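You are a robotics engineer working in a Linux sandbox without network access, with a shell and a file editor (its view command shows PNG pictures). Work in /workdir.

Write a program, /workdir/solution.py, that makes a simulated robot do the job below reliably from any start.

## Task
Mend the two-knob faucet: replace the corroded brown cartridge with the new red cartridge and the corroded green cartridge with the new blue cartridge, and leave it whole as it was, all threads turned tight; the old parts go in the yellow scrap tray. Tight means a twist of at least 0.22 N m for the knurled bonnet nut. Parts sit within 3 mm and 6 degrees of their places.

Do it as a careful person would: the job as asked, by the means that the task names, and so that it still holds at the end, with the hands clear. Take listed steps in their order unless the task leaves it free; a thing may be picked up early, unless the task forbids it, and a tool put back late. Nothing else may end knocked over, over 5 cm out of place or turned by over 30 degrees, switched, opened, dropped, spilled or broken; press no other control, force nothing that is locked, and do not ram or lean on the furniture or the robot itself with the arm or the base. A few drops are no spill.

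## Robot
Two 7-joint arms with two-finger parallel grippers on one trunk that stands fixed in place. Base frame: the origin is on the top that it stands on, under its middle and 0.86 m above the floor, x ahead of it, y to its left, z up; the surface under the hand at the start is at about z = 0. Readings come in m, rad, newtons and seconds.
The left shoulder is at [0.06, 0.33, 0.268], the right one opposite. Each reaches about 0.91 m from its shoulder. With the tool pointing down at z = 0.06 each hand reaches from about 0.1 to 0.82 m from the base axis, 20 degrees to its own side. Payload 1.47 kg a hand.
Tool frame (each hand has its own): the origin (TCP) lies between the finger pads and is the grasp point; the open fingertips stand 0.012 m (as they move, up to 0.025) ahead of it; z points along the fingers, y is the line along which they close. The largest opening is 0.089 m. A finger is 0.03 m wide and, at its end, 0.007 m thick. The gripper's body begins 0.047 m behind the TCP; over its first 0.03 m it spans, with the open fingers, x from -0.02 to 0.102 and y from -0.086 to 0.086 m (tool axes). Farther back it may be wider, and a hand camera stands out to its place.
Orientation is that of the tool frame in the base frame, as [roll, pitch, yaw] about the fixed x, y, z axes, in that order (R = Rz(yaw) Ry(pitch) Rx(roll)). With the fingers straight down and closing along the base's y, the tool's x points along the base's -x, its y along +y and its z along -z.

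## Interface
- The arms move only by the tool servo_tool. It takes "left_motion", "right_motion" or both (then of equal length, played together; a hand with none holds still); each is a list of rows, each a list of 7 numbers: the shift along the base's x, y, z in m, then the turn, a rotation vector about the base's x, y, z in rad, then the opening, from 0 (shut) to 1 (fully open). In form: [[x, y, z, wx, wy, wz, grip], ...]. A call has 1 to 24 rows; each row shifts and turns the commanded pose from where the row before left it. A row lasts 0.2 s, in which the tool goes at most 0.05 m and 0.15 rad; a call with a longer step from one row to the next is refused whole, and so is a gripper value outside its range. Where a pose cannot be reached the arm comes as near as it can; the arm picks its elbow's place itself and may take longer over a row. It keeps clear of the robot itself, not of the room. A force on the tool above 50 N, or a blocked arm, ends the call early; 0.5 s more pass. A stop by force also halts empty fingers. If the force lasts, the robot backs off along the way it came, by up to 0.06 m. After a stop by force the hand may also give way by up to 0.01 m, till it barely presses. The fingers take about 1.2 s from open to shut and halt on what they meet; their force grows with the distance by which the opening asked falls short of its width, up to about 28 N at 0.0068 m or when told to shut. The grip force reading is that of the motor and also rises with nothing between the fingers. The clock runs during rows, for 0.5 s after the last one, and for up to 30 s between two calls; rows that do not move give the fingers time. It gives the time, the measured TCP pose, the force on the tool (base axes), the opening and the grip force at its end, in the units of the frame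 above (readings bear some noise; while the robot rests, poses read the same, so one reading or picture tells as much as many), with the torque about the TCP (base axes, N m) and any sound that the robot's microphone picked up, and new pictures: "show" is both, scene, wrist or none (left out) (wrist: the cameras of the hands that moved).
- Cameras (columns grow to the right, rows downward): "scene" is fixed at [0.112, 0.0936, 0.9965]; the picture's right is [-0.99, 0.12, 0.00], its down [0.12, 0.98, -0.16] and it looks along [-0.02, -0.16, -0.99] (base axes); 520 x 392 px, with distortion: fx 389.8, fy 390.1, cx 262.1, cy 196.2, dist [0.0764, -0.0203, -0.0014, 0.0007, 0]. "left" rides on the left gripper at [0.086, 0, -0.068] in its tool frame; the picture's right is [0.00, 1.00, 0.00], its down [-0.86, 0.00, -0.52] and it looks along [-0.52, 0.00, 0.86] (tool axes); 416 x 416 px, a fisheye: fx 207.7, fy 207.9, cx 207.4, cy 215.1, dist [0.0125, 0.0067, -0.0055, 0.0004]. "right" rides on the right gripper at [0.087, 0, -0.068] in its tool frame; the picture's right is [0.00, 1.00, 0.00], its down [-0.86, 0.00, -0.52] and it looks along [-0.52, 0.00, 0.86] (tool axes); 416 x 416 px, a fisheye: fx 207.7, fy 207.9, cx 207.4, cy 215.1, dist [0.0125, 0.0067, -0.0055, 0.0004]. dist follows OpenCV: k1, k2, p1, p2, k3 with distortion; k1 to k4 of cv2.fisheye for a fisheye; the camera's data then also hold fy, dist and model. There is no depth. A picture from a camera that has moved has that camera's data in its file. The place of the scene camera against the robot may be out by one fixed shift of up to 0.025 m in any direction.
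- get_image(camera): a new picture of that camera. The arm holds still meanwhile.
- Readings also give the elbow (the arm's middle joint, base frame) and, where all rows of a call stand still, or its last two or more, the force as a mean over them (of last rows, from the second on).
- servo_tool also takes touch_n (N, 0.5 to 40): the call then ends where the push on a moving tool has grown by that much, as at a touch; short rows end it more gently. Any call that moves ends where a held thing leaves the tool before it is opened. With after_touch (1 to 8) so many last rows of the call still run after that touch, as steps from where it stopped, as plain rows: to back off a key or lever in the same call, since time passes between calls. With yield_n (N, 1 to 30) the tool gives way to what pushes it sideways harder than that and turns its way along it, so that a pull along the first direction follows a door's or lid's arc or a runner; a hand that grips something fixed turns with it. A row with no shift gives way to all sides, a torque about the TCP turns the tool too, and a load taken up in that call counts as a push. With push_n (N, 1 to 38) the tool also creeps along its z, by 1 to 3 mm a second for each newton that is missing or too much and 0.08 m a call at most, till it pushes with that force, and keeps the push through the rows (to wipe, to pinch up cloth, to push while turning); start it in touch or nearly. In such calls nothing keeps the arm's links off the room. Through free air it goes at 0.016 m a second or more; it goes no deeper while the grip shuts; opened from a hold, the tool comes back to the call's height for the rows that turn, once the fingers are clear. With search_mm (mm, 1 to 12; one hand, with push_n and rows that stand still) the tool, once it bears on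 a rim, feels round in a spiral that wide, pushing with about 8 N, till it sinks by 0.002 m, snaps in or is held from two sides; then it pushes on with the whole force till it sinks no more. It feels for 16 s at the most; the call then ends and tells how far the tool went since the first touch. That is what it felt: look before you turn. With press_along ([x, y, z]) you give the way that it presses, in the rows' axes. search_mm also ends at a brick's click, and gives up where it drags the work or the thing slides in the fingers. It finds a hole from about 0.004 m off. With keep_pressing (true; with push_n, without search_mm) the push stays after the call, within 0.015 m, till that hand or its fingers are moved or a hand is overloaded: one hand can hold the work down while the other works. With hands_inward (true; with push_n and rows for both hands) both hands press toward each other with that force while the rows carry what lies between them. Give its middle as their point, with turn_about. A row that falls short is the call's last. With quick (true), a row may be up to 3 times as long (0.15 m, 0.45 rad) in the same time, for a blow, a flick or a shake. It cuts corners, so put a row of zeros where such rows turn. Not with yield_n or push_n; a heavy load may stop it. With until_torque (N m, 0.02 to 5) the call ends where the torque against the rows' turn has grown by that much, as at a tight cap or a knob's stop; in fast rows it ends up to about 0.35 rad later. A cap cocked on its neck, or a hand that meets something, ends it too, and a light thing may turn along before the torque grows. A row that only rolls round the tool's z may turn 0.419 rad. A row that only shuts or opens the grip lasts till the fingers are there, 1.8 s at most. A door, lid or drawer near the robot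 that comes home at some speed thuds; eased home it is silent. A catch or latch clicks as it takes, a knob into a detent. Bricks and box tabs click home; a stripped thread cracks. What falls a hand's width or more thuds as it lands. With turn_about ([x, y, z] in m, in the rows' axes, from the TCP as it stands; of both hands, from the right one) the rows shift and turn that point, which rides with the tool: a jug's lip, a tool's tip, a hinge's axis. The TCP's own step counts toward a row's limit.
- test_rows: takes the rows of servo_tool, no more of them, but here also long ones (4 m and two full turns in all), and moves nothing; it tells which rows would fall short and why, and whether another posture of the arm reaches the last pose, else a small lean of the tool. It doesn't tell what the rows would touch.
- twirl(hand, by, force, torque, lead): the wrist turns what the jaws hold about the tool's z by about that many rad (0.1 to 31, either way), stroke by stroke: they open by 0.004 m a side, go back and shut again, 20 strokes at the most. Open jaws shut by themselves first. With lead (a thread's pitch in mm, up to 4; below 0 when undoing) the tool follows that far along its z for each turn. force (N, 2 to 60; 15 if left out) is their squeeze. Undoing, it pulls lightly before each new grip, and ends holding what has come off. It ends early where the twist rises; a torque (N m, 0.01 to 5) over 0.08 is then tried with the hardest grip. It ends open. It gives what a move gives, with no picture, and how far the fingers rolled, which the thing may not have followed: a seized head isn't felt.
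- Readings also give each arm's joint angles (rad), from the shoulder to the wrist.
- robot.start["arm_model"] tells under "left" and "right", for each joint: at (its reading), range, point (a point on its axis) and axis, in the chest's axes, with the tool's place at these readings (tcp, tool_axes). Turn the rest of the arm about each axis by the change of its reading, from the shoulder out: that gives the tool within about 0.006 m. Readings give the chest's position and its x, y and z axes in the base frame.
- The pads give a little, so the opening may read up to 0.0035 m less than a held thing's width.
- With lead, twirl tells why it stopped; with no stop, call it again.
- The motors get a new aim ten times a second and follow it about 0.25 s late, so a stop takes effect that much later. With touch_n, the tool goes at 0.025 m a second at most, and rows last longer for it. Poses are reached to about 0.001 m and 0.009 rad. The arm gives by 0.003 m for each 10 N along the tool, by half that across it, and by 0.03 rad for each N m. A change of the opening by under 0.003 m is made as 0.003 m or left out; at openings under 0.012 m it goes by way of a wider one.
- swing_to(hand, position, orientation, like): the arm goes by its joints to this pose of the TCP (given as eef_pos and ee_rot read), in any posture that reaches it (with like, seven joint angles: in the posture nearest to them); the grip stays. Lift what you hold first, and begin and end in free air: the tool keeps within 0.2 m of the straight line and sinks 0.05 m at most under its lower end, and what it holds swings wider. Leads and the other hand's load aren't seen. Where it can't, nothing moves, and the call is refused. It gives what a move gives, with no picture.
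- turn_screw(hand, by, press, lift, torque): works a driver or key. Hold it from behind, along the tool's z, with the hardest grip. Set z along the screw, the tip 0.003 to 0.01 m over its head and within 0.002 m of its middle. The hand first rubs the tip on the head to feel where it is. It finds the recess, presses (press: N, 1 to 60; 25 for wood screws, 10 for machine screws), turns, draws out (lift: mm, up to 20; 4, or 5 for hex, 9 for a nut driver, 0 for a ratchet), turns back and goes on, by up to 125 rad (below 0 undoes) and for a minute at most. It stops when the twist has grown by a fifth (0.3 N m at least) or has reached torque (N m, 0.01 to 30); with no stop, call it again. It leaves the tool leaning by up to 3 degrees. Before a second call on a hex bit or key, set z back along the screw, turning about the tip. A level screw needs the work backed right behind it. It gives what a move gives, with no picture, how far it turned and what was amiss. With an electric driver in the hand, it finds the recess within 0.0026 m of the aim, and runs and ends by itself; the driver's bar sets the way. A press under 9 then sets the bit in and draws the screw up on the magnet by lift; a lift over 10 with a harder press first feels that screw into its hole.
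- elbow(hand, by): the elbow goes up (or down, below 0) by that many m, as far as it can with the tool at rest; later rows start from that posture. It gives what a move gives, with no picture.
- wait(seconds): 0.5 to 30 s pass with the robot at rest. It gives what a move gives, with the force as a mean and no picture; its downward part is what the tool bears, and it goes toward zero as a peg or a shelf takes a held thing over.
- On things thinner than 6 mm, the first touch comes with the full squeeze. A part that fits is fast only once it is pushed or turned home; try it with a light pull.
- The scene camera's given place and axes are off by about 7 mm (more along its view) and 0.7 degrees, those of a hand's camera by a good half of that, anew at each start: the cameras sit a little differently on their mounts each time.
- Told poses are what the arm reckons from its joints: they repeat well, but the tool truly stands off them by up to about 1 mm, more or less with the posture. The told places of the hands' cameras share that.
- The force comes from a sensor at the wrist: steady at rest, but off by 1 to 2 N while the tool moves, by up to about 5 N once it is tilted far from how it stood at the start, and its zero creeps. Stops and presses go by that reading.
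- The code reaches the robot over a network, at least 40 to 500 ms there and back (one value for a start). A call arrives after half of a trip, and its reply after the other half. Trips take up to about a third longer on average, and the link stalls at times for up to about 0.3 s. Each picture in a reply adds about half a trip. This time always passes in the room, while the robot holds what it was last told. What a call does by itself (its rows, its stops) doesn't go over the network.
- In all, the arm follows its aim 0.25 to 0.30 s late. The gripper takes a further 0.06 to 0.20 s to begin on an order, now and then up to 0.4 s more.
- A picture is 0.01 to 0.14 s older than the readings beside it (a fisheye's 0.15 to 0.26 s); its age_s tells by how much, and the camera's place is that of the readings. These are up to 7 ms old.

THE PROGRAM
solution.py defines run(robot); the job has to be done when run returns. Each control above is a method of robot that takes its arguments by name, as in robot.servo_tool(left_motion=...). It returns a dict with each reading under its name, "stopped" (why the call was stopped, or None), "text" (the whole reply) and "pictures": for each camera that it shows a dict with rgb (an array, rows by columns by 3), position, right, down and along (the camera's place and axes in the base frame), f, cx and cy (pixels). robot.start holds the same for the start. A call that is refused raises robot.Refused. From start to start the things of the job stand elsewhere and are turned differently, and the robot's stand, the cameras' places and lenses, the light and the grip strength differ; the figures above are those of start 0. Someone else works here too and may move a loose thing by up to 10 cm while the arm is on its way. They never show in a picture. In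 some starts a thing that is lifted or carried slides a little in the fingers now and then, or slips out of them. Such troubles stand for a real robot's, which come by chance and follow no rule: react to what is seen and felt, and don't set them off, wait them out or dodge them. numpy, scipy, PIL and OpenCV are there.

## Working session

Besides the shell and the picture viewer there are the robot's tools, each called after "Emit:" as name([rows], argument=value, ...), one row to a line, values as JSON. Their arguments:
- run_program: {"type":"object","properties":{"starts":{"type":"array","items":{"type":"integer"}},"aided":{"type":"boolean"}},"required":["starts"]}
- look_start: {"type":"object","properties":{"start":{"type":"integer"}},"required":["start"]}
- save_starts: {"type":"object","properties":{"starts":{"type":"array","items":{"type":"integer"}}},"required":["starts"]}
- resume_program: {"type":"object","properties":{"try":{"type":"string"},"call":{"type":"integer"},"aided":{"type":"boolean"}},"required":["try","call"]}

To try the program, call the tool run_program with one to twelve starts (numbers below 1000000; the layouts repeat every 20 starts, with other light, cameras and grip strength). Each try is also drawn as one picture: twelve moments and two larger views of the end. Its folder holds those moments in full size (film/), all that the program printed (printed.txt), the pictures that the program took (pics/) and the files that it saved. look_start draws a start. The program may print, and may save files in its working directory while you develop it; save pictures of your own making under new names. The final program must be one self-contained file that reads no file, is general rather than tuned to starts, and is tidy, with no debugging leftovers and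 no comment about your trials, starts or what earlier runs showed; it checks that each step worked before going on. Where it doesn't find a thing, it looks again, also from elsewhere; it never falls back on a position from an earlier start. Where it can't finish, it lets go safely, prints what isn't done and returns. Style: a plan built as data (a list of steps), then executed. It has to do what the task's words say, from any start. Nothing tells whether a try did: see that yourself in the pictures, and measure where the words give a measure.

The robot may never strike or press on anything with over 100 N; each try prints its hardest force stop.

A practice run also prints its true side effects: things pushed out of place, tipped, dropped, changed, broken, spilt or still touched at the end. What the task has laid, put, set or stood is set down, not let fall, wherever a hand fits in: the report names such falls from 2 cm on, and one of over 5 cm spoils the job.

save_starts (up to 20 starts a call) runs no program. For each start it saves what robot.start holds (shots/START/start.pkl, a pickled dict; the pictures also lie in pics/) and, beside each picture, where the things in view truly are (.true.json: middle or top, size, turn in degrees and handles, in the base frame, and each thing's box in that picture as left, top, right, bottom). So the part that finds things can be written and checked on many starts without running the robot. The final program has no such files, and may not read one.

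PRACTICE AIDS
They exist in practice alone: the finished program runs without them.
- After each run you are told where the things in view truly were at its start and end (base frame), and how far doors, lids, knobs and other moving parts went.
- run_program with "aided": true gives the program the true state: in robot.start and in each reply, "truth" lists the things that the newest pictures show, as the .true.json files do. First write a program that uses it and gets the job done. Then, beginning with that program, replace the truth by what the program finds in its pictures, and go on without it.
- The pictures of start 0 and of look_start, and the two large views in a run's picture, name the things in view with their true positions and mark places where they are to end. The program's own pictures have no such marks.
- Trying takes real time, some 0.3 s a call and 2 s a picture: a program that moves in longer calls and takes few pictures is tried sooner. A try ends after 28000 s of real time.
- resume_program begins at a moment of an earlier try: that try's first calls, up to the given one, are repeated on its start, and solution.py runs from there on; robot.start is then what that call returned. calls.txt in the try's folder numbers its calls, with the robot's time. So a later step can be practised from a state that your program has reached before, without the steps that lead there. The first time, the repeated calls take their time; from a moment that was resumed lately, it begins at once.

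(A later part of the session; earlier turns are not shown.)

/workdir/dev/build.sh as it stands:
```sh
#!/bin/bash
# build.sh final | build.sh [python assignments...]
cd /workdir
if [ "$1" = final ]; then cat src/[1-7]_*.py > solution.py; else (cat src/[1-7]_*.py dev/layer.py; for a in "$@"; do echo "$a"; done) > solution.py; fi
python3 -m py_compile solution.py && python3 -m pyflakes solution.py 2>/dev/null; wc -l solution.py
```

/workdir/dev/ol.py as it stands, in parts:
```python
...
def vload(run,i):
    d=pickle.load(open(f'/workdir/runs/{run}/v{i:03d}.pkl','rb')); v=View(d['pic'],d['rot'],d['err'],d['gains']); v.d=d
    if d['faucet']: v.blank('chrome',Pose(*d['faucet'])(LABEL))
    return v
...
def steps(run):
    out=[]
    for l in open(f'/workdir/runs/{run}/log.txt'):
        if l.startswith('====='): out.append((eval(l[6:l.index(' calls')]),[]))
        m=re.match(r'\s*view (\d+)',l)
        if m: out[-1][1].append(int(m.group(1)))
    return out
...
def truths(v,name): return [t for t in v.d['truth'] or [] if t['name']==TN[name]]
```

View /workdir/dev/m.png

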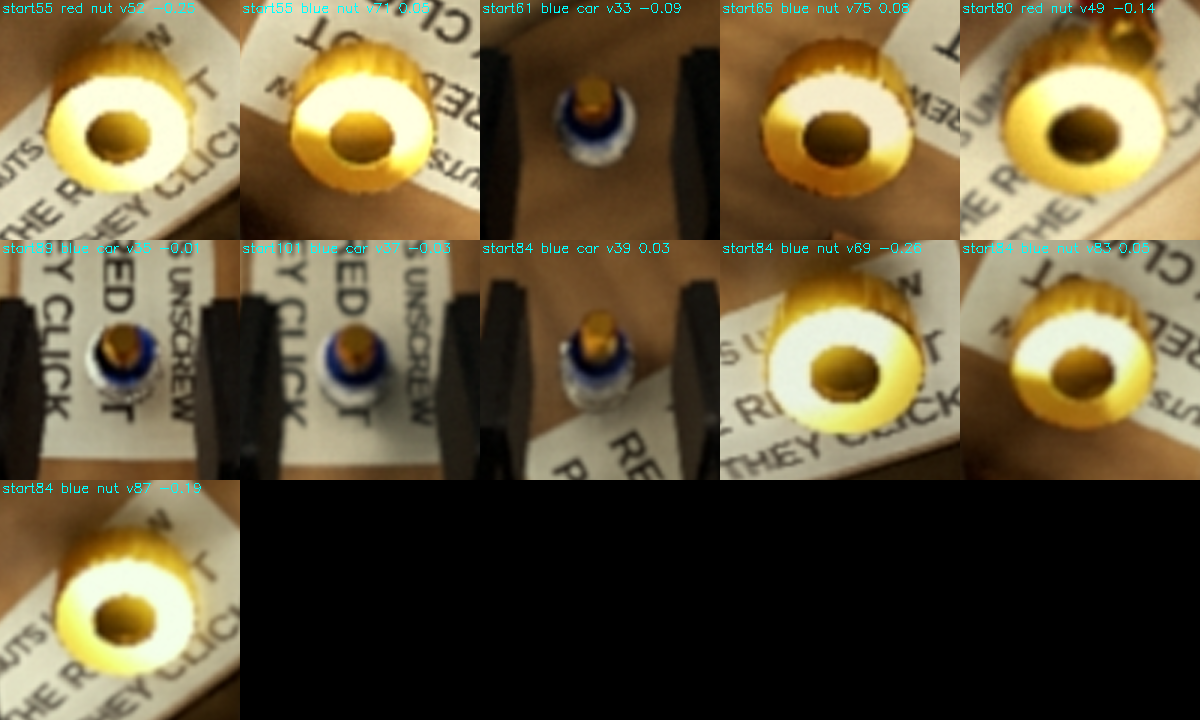

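Emit:
run_program(starts=[110,114,116,117,118,119], aided=true)

```text
start 110: the program ran to its end; ended at 1777 s after 1163 calls; force stops 0; side effects: none; picture: runs/053_start110/film.png
truly, at the start (base frame, m): new red cartridge middle [0.185, 0.026, 0.03], turned -158.0 degrees; new blue cartridge middle [0.297, 0.001, 0.042], turned -91.0 degrees; chrome spout cover middle [0.301, 0.12, 0.096], turned -90.0 degrees; red faucet knob middle [0.335, 0.171, 0.106], turned -90.0 degrees; blue faucet knob middle [0.335, 0.069, 0.106], turned -90.0 degrees; scrap top [0.345, 0.328, 0.016], turned -90.0 degrees; nail lamp timer key middle [0.498, 0.538, 0.086], slid to -0.0 (shut 0.0, open 0.003); brush washer key middle [0.46, -0.02, 0.038], slid to -0.0 (shut 0.0, open 0.003); nail lamp middle [0.483, 0.51, 0.042], turned -90.0 degrees; rechargeable battery middle [0.536, 0.104, 0.058], turned 0.0 degrees; brush washer middle [0.513, -0.04, 0.073], turned -90.0 degrees; shaker cradle middle [0.505, 0.148, 0.049], turned to -0.0 degrees (shut 0.0, open 8.0); faucet body middle [0.335, 0.12, 0.045], turned -90.0 degrees; charger switch middle [0.515, 0.34, 0.027], turned to -0.0 degrees (shut 0.0, open 50.0); shaker start key middle [0.46, 0.165, 0.035], slid to -0.0 (shut 0.0, open 0.003); polish shaker middle [0.498, 0.14, 0.03], turned -90.0 degrees
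truly, at the end (base frame, m): chrome spout cover middle [0.303, 0.12, 0.096], turned -91.0 degrees; red faucet knob middle [0.337, 0.17, 0.106], turned -92.0 degrees; blue faucet knob middle [0.336, 0.068, 0.106], turned -90.0 degrees; corroded brown cartridge middle [0.358, 0.3, 0.046], turned -120.0 degrees; corroded green cartridge middle [0.358, 0.356, 0.046], turned -120.0 degrees; scrap top [0.346, 0.328, 0.016], turned -90.0 degrees; gel nail swatch middle [0.272, 0.58, 0.004], turned 0.0 degrees; gel nail swatch middle [0.272, 0.52, 0.004], turned 0.0 degrees; gel nail swatch middle [0.272, 0.46, 0.004], turned 0.0 degrees; nail lamp timer key middle [0.498, 0.538, 0.086], slid to -0.0 (shut 0.0, open 0.003); beaker middle [0.26, -0.37, 0.043], turned 0.0 degrees; flosser wand middle [0.471, -0.39, 0.126], turned -90.0 degrees; nail lamp middle [0.483, 0.51, 0.042], turned -90.0 degrees; yellow scrap tray middle [0.346, 0.328, 0.023], turned -90.0 degrees; wax pot middle [0.55, 0.724, 0.089], turned -90.0 degrees; flosser switch middle [0.492, -0.335, 0.038], turned to -0.0 degrees (shut 0.0, open 50.0)
truly, parts that move: nail lamp timer key slides from 0 (shut) to 3 (open) mm: -0 at the start, -0 to -0 on the way, -0 at the end; brush washer key slides from 0 (shut) to 3 (open) mm: -0 at the start, -0 to -0 on the way, -0 at the end; shaker cradle turns from 0 (shut) to 8 (open) degrees: -0 at the start, -0 to -0 on the way, -0 at the end; charger switch turns from 0 (shut) to 50 (open) degrees: -0 at the start, -0 to -0 on the way, -0 at the end; shaker start key slides from 0 (shut) to 3 (open) mm: -0 at the start, -0 to -0 on the way, -0 at the end; wax warmer lid turns from 0 (shut) to 105 (open) degrees: -0 at the start, -0 to -0 on the way, -0 at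 the end; flosser switch turns from 0 (shut) to 50 (open) degrees: -0 at the start, -0 to -0 on the way, -0 at the end; wax warmer dial turns from 0 (shut) to 200 (open) degrees: 0 at the start, 0 to 0 on the way, 0 at the end
fit_cover cover: the cover slipped out of the fingers
The faucet is mended.

start 114: the program ran to its end; ended at 1399 s after 1090 calls; force stops 0; side effects: none; picture: runs/053_start114/film.png
truly, at the start (base frame, m): new red cartridge middle [0.341, -0.051, 0.042], turned 24.0 degrees; new blue cartridge middle [0.279, -0.176, 0.042], turned -36.0 degrees; chrome spout cover middle [0.251, -0.03, 0.096], turned -90.0 degrees; red faucet knob middle [0.285, 0.021, 0.106], turned -90.0 degrees; blue faucet knob middle [0.285, -0.081, 0.106], turned -90.0 degrees; scrap top [0.172, -0.018, 0.016], turned 9.0 degrees; brush washer plug middle [0.676, 0.11, 0.192], turned -90.0 degrees; battery charger plug middle [0.676, 0.17, 0.192], turned -90.0 degrees; shaker cradle middle [0.455, -0.002, 0.049], turned to -0.0 degrees (shut 0.0, open 8.0); shaker start key middle [0.41, 0.015, 0.035], slid to -0.0 (shut 0.0, open 0.003); rechargeable battery middle [0.486, -0.046, 0.058], turned 0.0 degrees; charger switch middle [0.465, 0.19, 0.027], turned to -0.0 degrees (shut 0.0, open 50.0); battery charger middle [0.493, 0.15, 0.024], turned -90.0 degrees; brush washer key middle [0.41, -0.17, 0.038], slid to -0.0 (shut 0.0, open 0.003); polish shaker middle [0.448, -0.01, 0.03], turned -90.0 degrees; battery charger cord middle [0.632, 0.163, 0.059]
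truly, at the end (base frame, m): chrome spout cover middle [0.252, -0.029, 0.096], turned -90.0 degrees; red faucet knob middle [0.285, 0.022, 0.106], turned -91.0 degrees; blue faucet knob middle [0.285, -0.08, 0.106], turned -89.0 degrees; corroded brown cartridge middle [0.195, -0.002, 0.046], turned -118.0 degrees; corroded green cartridge middle [0.148, -0.034, 0.046], turned -61.0 degrees; scrap top [0.173, -0.017, 0.016], turned 9.0 degrees; filling jug middle [0.257, 0.629, 0.063], turned 100.0 degrees; beaker middle [0.21, -0.52, 0.043], turned 0.0 degrees; flosser wand middle [0.421, -0.54, 0.126], turned -90.0 degrees; wax pot middle [0.5, 0.574, 0.089], turned -90.0 degrees; gel nail swatch middle [0.222, 0.43, 0.004], turned 0.0 degrees; flosser switch middle [0.442, -0.485, 0.038], turned to -0.0 degrees (shut 0.0, open 50.0); nail lamp timer key middle [0.448, 0.388, 0.086], slid to -0.0 (shut 0.0, open 0.003); wax warmer middle [0.497, 0.59, 0.057], turned -90.0 degrees; water flosser middle [0.501, -0.51, 0.088], turned -90.0 degrees; gel nail swatch middle [0.222, 0.37, 0.004], turned 0.0 degrees
truly, parts that move: shaker cradle turns from 0 (shut) to 8 (open) degrees: -0 at the start, -0 to -0 on the way, -0 at the end; shaker start key slides from 0 (shut) to 3 (open) mm: -0 at the start, -0 to -0 on the way, -0 at the end; charger switch turns from 0 (shut) to 50 (open) degrees: -0 at the start, -0 to -0 on the way, -0 at the end; brush washer key slides from 0 (shut) to 3 (open) mm: -0 at the start, -0 to -0 on the way, -0 at the end; flosser switch turns from 0 (shut) to 50 (open) degrees: -0 at the start, -0 to -0 on the way, -0 at the end; nail lamp timer key slides from 0 (shut) to 3 (open) mm: -0 at the start, -0 to -0 on the way, -0 at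 the end; wax warmer lid turns from 0 (shut) to 105 (open) degrees: -0 at the start, -0 to -0 on the way, -0 at the end; wax warmer dial turns from 0 (shut) to 200 (open) degrees: 0 at the start, 0 to 0 on the way, 0 at the end
The faucet is mended.

start 116: the program ran to its end; ended at 1538 s after 1209 calls; force stops 0; side effects: none; picture: runs/053_start116/film.png
truly, at the start (base frame, m): new red cartridge middle [0.098, -0.141, 0.01], turned -91.0 degrees; new blue cartridge middle [0.247, -0.102, 0.042], turned -78.0 degrees; chrome spout cover middle [0.251, 0.07, 0.096], turned -90.0 degrees; red faucet knob middle [0.285, 0.121, 0.106], turned -90.0 degrees; blue faucet knob middle [0.285, 0.019, 0.106], turned -90.0 degrees; scrap top [0.295, 0.278, 0.016], turned -90.0 degrees; faucet body middle [0.285, 0.07, 0.045], turned -90.0 degrees; brush washer key middle [0.41, -0.07, 0.038], slid to -0.0 (shut 0.0, open 0.003); rechargeable battery middle [0.486, 0.054, 0.058], turned 0.0 degrees; yellow scrap tray middle [0.295, 0.278, 0.023], turned -90.0 degrees; shaker cradle middle [0.455, 0.098, 0.049], turned to -0.0 degrees (shut 0.0, open 8.0); shaker start key middle [0.41, 0.115, 0.035], slid to -0.0 (shut 0.0, open 0.003); brush washer middle [0.463, -0.09, 0.073], turned -90.0 degrees; faucet repair board middle [0.245, 0.07, 0.02], turned -90.0 degrees; polish shaker middle [0.448, 0.09, 0.03], turned -90.0 degrees; brush washer plug middle [0.676, 0.21, 0.192], turned -90.0 degrees
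truly, at the end (base frame, m): chrome spout cover middle [0.253, 0.071, 0.096], turned -90.0 degrees; red faucet knob middle [0.287, 0.121, 0.106], turned -89.0 degrees; blue faucet knob middle [0.286, 0.019, 0.106], turned -91.0 degrees; corroded brown cartridge middle [0.307, 0.253, 0.046], turned -90.0 degrees; corroded green cartridge middle [0.311, 0.305, 0.046], turned 3.0 degrees; scrap top [0.296, 0.278, 0.016], turned -90.0 degrees; nail lamp timer key middle [0.448, 0.488, 0.086], slid to -0.0 (shut 0.0, open 0.003); gel nail swatch middle [0.222, 0.53, 0.004], turned 0.0 degrees; flosser wand middle [0.421, -0.44, 0.126], turned -90.0 degrees; beaker middle [0.21, -0.42, 0.043], turned 0.0 degrees; gel nail swatch middle [0.222, 0.47, 0.004], turned 0.0 degrees; gel nail swatch middle [0.222, 0.41, 0.004], turned 0.0 degrees; wax pot middle [0.5, 0.674, 0.089], turned -90.0 degrees; nail lamp middle [0.433, 0.46, 0.042], turned -90.0 degrees; flosser switch middle [0.442, -0.385, 0.038], turned to -0.0 degrees (shut 0.0, open 50.0); wax warmer middle [0.497, 0.69, 0.057], turned -90.0 degrees
truly, parts that move: brush washer key slides from 0 (shut) to 3 (open) mm: -0 at the start, -0 to -0 on the way, -0 at the end; shaker cradle turns from 0 (shut) to 8 (open) degrees: -0 at the start, -0 to -0 on the way, -0 at the end; shaker start key slides from 0 (shut) to 3 (open) mm: -0 at the start, -0 to -0 on the way, -0 at the end; flosser switch turns from 0 (shut) to 50 (open) degrees: -0 at the start, -0 to -0 on the way, -0 at the end; nail lamp timer key slides from 0 (shut) to 3 (open) mm: -0 at the start, -0 to -0 on the way, -0 at the end; charger switch turns from 0 (shut) to 50 (open) degrees: -0 at the start, -0 to -0 on the way, -0 at the end;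 wax warmer lid turns from 0 (shut) to 105 (open) degrees: -0 at the start, -0 to -0 on the way, -0 at the end; wax warmer dial turns from 0 (shut) to 200 (open) degrees: 0 at the start, 0 to 0 on the way, 0 at the end
The faucet is mended.

start 117: the program ran to its end; ended at 1325 s after 1050 calls; force stops 0; side effects: none; picture: runs/053_start117/film.png
truly, at the start (base frame, m): new red cartridge middle [0.134, -0.009, 0.03], turned 24.0 degrees; new blue cartridge middle [0.307, -0.136, 0.042], turned -127.0 degrees; chrome spout cover middle [0.251, 0.07, 0.096], turned -90.0 degrees; red faucet knob middle [0.285, 0.121, 0.106], turned -90.0 degrees; blue faucet knob middle [0.285, 0.019, 0.106], turned -90.0 degrees; scrap top [0.295, 0.278, 0.016], turned -90.0 degrees; brush washer key middle [0.41, -0.07, 0.038], slid to -0.0 (shut 0.0, open 0.003); rechargeable battery middle [0.486, 0.054, 0.058], turned 0.0 degrees; battery charger plug middle [0.676, 0.27, 0.192], turned -90.0 degrees; brush washer plug middle [0.676, 0.21, 0.192], turned -90.0 degrees; brush washer middle [0.463, -0.09, 0.073], turned -90.0 degrees; shaker start key middle [0.41, 0.115, 0.035], slid to -0.0 (shut 0.0, open 0.003); shaker cradle middle [0.455, 0.098, 0.049], turned to -0.0 degrees (shut 0.0, open 8.0); yellow scrap tray middle [0.295, 0.278, 0.023], turned -90.0 degrees; battery charger middle [0.493, 0.25, 0.024], turned -90.0 degrees; faucet body middle [0.285, 0.07, 0.045], turned -90.0 degrees
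truly, at the end (base frame, m): chrome spout cover middle [0.252, 0.068, 0.096], turned -90.0 degrees; red faucet knob middle [0.286, 0.12, 0.106], turned -89.0 degrees; blue faucet knob middle [0.285, 0.018, 0.106], turned -91.0 degrees; corroded brown cartridge middle [0.307, 0.249, 0.046], turned -61.0 degrees; corroded green cartridge middle [0.308, 0.303, 0.046], turned -61.0 degrees; scrap top [0.296, 0.277, 0.016], turned -90.0 degrees; filling jug middle [0.257, 0.729, 0.063], turned 100.0 degrees; nail lamp timer key middle [0.448, 0.488, 0.086], slid to -0.0 (shut 0.0, open 0.003); gel nail swatch middle [0.222, 0.53, 0.004], turned 0.0 degrees; flosser wand middle [0.421, -0.44, 0.126], turned -90.0 degrees; beaker middle [0.21, -0.42, 0.043], turned 0.0 degrees; gel nail swatch middle [0.222, 0.47, 0.004], turned 0.0 degrees; wax warmer lid middle [0.5, 0.69, 0.12], turned to -0.0 degrees (shut 0.0, open 105.0); wax warmer dial middle [0.408, 0.69, 0.034], turned to 0.0 degrees (shut 0.0, open 200.0); gel nail swatch middle [0.222, 0.41, 0.004], turned 0.0 degrees; wax pot middle [0.5, 0.674, 0.089], turned -90.0 degrees
truly, parts that move: brush washer key slides from 0 (shut) to 3 (open) mm: -0 at the start, -0 to -0 on the way, -0 at the end; shaker start key slides from 0 (shut) to 3 (open) mm: -0 at the start, -0 to -0 on the way, -0 at the end; shaker cradle turns from 0 (shut) to 8 (open) degrees: -0 at the start, -0 to -0 on the way, -0 at the end; nail lamp timer key slides from 0 (shut) to 3 (open) mm: -0 at the start, -0 to -0 on the way, -0 at the end; flosser switch turns from 0 (shut) to 50 (open) degrees: -0 at the start, -0 to -0 on the way, -0 at the end; charger switch turns from 0 (shut) to 50 (open) degrees: -0 at the start, -0 to -0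 on the way, -0 at the end; wax warmer lid turns from 0 (shut) to 105 (open) degrees: -0 at the start, -0 to -0 on the way, -0 at the end; wax warmer dial turns from 0 (shut) to 200 (open) degrees: 0 at the start, 0 to 0 on the way, 0 at the end
The faucet is mended.

start 118: the program ran to its end; ended at 1347 s after 1041 calls; force stops 0; side effects: none; picture: runs/053_start118/film.png
truly, at the start (base frame, m): new red cartridge middle [0.132, -0.112, 0.03], turned 80.0 degrees; new blue cartridge middle [0.334, -0.144, 0.042], turned 7.0 degrees; chrome spout cover middle [0.251, -0.03, 0.096], turned -90.0 degrees; red faucet knob middle [0.285, 0.021, 0.106], turned -90.0 degrees; blue faucet knob middle [0.285, -0.081, 0.106], turned -90.0 degrees; scrap top [0.295, 0.178, 0.016], turned -90.0 degrees; brush washer key middle [0.41, -0.17, 0.038], slid to -0.0 (shut 0.0, open 0.003); shaker start key middle [0.41, 0.015, 0.035], slid to -0.0 (shut 0.0, open 0.003); shaker cradle middle [0.455, -0.002, 0.049], turned to -0.0 degrees (shut 0.0, open 8.0); charger switch middle [0.465, 0.19, 0.027], turned to -0.0 degrees (shut 0.0, open 50.0); yellow scrap tray middle [0.295, 0.178, 0.023], turned -90.0 degrees; brush washer middle [0.463, -0.19, 0.073], turned -90.0 degrees; toothbrush dock plug middle [0.676, -0.29, 0.192], turned -90.0 degrees; faucet body middle [0.285, -0.03, 0.045], turned -90.0 degrees; brush washer plug middle [0.676, 0.11, 0.192], turned -90.0 degrees; water flosser plug middle [0.676, -0.35, 0.192], turned -90.0 degrees
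truly, at the end (base frame, m): new red cartridge middle [0.287, 0.02, 0.082], turned 79.0 degrees; new blue cartridge middle [0.288, -0.081, 0.082], turned 7.0 degrees; chrome spout cover middle [0.254, -0.03, 0.096], turned -90.0 degrees; knurled bonnet nut middle [0.287, 0.021, 0.075], turned 25.0 degrees; knurled bonnet nut middle [0.287, -0.081, 0.075], turned 21.0 degrees; red faucet knob middle [0.287, 0.021, 0.106], turned -90.0 degrees; blue faucet knob middle [0.287, -0.081, 0.106], turned -90.0 degrees; corroded brown cartridge middle [0.306, 0.15, 0.046], turned -90.0 degrees; corroded green cartridge middle [0.308, 0.204, 0.046], turned -99.0 degrees; scrap top [0.296, 0.178, 0.016], turned -90.0 degrees; beaker middle [0.21, -0.52, 0.043], turned 0.0 degrees; flosser wand middle [0.421, -0.54, 0.126], turned -90.0 degrees; wax pot middle [0.5, 0.574, 0.089], turned -90.0 degrees; gel nail swatch middle [0.222, 0.43, 0.004], turned 0.0 degrees; flosser switch middle [0.442, -0.485, 0.038], turned to -0.0 degrees (shut 0.0, open 50.0); nail lamp timer key middle [0.448, 0.388, 0.086], slid to -0.0 (shut 0.0, open 0.003)
truly, parts that move: brush washer key slides from 0 (shut) to 3 (open) mm: -0 at the start, -0 to -0 on the way, -0 at the end; shaker start key slides from 0 (shut) to 3 (open) mm: -0 at the start, -0 to -0 on the way, -0 at the end; shaker cradle turns from 0 (shut) to 8 (open) degrees: -0 at the start, -0 to -0 on the way, -0 at the end; charger switch turns from 0 (shut) to 50 (open) degrees: -0 at the start, -0 to -0 on the way, -0 at the end; flosser switch turns from 0 (shut) to 50 (open) degrees: -0 at the start, -0 to -0 on the way, -0 at the end; nail lamp timer key slides from 0 (shut) to 3 (open) mm: -0 at the start, -0 to -0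 on the way, -0 at the end; wax warmer lid turns from 0 (shut) to 105 (open) degrees: -0 at the start, -0 to -0 on the way, -0 at the end; wax warmer dial turns from 0 (shut) to 200 (open) degrees: 0 at the start, 0 to 0 on the way, 0 at the end
The faucet is mended.

start 119: the program ran to its end; ended at 1561 s after 1062 calls; force stops 0; side effects: none; picture: runs/053_start119/film.png
truly, at the start (base frame, m): new red cartridge middle [0.232, -0.183, 0.042], turned 150.0 degrees; new blue cartridge middle [0.356, -0.031, 0.03], turned -156.0 degrees; chrome spout cover middle [0.251, 0.02, 0.096], turned -90.0 degrees; red faucet knob middle [0.285, 0.071, 0.106], turned -90.0 degrees; blue faucet knob middle [0.285, -0.031, 0.106], turned -90.0 degrees; scrap top [0.295, 0.228, 0.016], turned -90.0 degrees; shaker cradle middle [0.455, 0.048, 0.049], turned to -0.0 degrees (shut 0.0, open 8.0); shaker start key middle [0.41, 0.065, 0.035], slid to -0.0 (shut 0.0, open 0.003); faucet body middle [0.285, 0.02, 0.045], turned -90.0 degrees; rechargeable battery middle [0.486, 0.004, 0.058], turned 0.0 degrees; brush washer plug middle [0.676, 0.16, 0.192], turned -90.0 degrees; yellow scrap tray middle [0.295, 0.228, 0.023], turned -90.0 degrees; polish shaker middle [0.448, 0.04, 0.03], turned -90.0 degrees; battery charger plug middle [0.676, 0.22, 0.192], turned -90.0 degrees; brush washer key middle [0.41, -0.12, 0.038], slid to -0.0 (shut 0.0, open 0.003); battery charger middle [0.493, 0.2, 0.024], turned -90.0 degrees
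truly, at the end (base frame, m): new blue cartridge middle [0.285, -0.032, 0.082], turned -156.0 degrees; chrome spout cover middle [0.252, 0.02, 0.096], turned -91.0 degrees; red faucet knob middle [0.286, 0.071, 0.106], turned -90.0 degrees; blue faucet knob middle [0.285, -0.031, 0.106], turned -94.0 degrees; corroded brown cartridge middle [0.307, 0.2, 0.046], turned -91.0 degrees; corroded green cartridge middle [0.309, 0.255, 0.046], turned -97.0 degrees; scrap top [0.296, 0.227, 0.016], turned -90.0 degrees; flosser wand middle [0.421, -0.49, 0.126], turned -90.0 degrees; beaker middle [0.21, -0.47, 0.043], turned 0.0 degrees; gel nail swatch middle [0.222, 0.48, 0.004], turned 0.0 degrees; nail lamp timer key middle [0.448, 0.438, 0.086], slid to -0.0 (shut 0.0, open 0.003); wax pot middle [0.5, 0.624, 0.089], turned -90.0 degrees; gel nail swatch middle [0.222, 0.42, 0.004], turned 0.0 degrees; flosser switch middle [0.442, -0.435, 0.038], turned to -0.0 degrees (shut 0.0, open 50.0); wax warmer middle [0.497, 0.64, 0.057], turned -90.0 degrees; gel nail swatch middle [0.222, 0.36, 0.004], turned 0.0 degrees
truly, parts that move: shaker cradle turns from 0 (shut) to 8 (open) degrees: -0 at the start, -0 to -0 on the way, -0 at the end; shaker start key slides from 0 (shut) to 3 (open) mm: -0 at the start, -0 to -0 on the way, -0 at the end; brush washer key slides from 0 (shut) to 3 (open) mm: -0 at the start, -0 to -0 on the way, -0 at the end; flosser switch turns from 0 (shut) to 50 (open) degrees: -0 at the start, -0 to -0 on the way, -0 at the end; nail lamp timer key slides from 0 (shut) to 3 (open) mm: -0 at the start, -0 to -0 on the way, -0 at the end; charger switch turns from 0 (shut) to 50 (open) degrees: -0 at the start, -0 to -0 on the way, -0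 at the end; wax warmer lid turns from 0 (shut) to 105 (open) degrees: -0 at the start, -0 to -0 on the way, -0 at the end; wax warmer dial turns from 0 (shut) to 200 (open) degrees: 0 at the start, 0 to 0 on the way, 0 at the end
The faucet is mended.
```

```bash
cd /workdir; for r in runs/053_*; do echo "== $r $(grep -E '< (tighten|press)' $r/log.txt | sed 's/^ *< //' | tr '\n' ';' | cut -c1-200)"; grep -A3 -E "> confirm .* (brown|green) cart" $r/log.txt | grep "< confirm" | cut -c1-40 | tr '\n' ' '; echo; done; python3 - <<'EOF'
exec(open('/workdir/dev/ol.py').read())
for run in ('053_start119','051_start101'):
    out=[]
    for step,vs in steps(run):
        for j in vs:
            v=vload(run,j); t=truths(v,'blue knob')
            if t and (not out or out[-1][2]!=t[0]['yaw']): out.append((step[:2],j,t[0]['yaw']))
    print(run,out)
EOF
W=150 dev/L 053_start119 "===== ('fit_knob', 'blue" | grep -E "push_n|feel_in|SLIDE|confirm" | head
```

```text
== runs/053_start110 press (0.0001, False);tighten 0.41;press (0.0002, False);tighten 0.53;press (0.0001, True);press (0.0, True);
  < confirm (True, 'q 0.55', '[0.356 0.3   < confirm (True, 'q 0.72', '[0.355 0.3 
== runs/053_start114 press (0.0005, False);tighten 0.7;press (0.001, False);tighten 0.5;press (0.0, True);press (0.0002, True);
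  < confirm (True, 'q 0.57', '[ 0.193 -0   < confirm (True, 'q 0.66', '[ 0.146 -0 
== runs/053_start116 press (0.0006, False);tighten 0.49;press (0.0003, False);tighten 0.47;press (-0.0001, True);press (0.0002, True);
  < confirm (True, 'q 0.48', '[0.307 0.2   < confirm (True, 'q 0.70', '[0.311 0.3 
== runs/053_start117 press (0.001, False);tighten 0.46;press (0.0008, False);tighten 0.66;press (0.0002, True);press (0.0002, True);
  < confirm (True, 'q 0.59', '[0.305 0.2   < confirm (True, 'q 0.69', '[0.306 0.3 
== runs/053_start118 press (0.0007, False);tighten 0.43;press (0.0003, False);tighten 0.49;press (-0.0002, True);press (0.0001, True);
  < confirm (True, 'q 0.49', '[0.304 0.1   < confirm (True, 'q 0.66', '[0.306 0.2 
== runs/053_start119 press (0.0005, False);tighten 0.38;press (0.0007, False);tighten 0.68;press (0.0001, True);press (0.0002, True);
  < confirm (True, 'q 0.49', '[0.306 0.2   < confirm (True, 'q 0.65', '[0.307 0.2 
053_start119 [(('survey',), 1, -90.0), (('take_off', 'blue knob'), 36, -91.0), (('fit_knob', 'blue knob'), 89, -93.0), (('sight_faucet',), 90, -94.0)]
051_start101 [(('survey',), 1, -90.0), (('fit_knob', 'blue knob'), 89, -93.0), (('sight_faucet',), 90, -94.0)]
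        > confirm right blue knob
        < confirm (False, 'q -0.72', '[0.309 -0.21 0.028] tilt 0 ERR [ 1.9 -65.6 0.] tt 0 ty -91.0')
        > confirm right blue knob
        < confirm (True, 'q 0.66', '[0.308 -0.143 0.028] tilt 0 ERR [0.6 0.6 -0.] tt 0 ty -91.0')
  > feel_in right 
     #1047 r SLIDE -0.02 35 [0.2844 -0.0305 0.1475] -> [0.2839 -0.031 0.1465] g 0.0 147:6/3 147:10/3 147:13/4 147:18/3 147:22/5 146:25/4!['heard: snap
```

```bash
cd /workdir && cp -r src /tmp/src_053 && dev/build.sh final && awk 'length > 120' solution.py; grep -nE "open\(|pickle|truth|import os|TODO|start [0-9]" solution.py; md5sum solution.py
```

```text
1865 solution.py
0dd524fd16388657f9d60ca63235e4b5  solution.py
```

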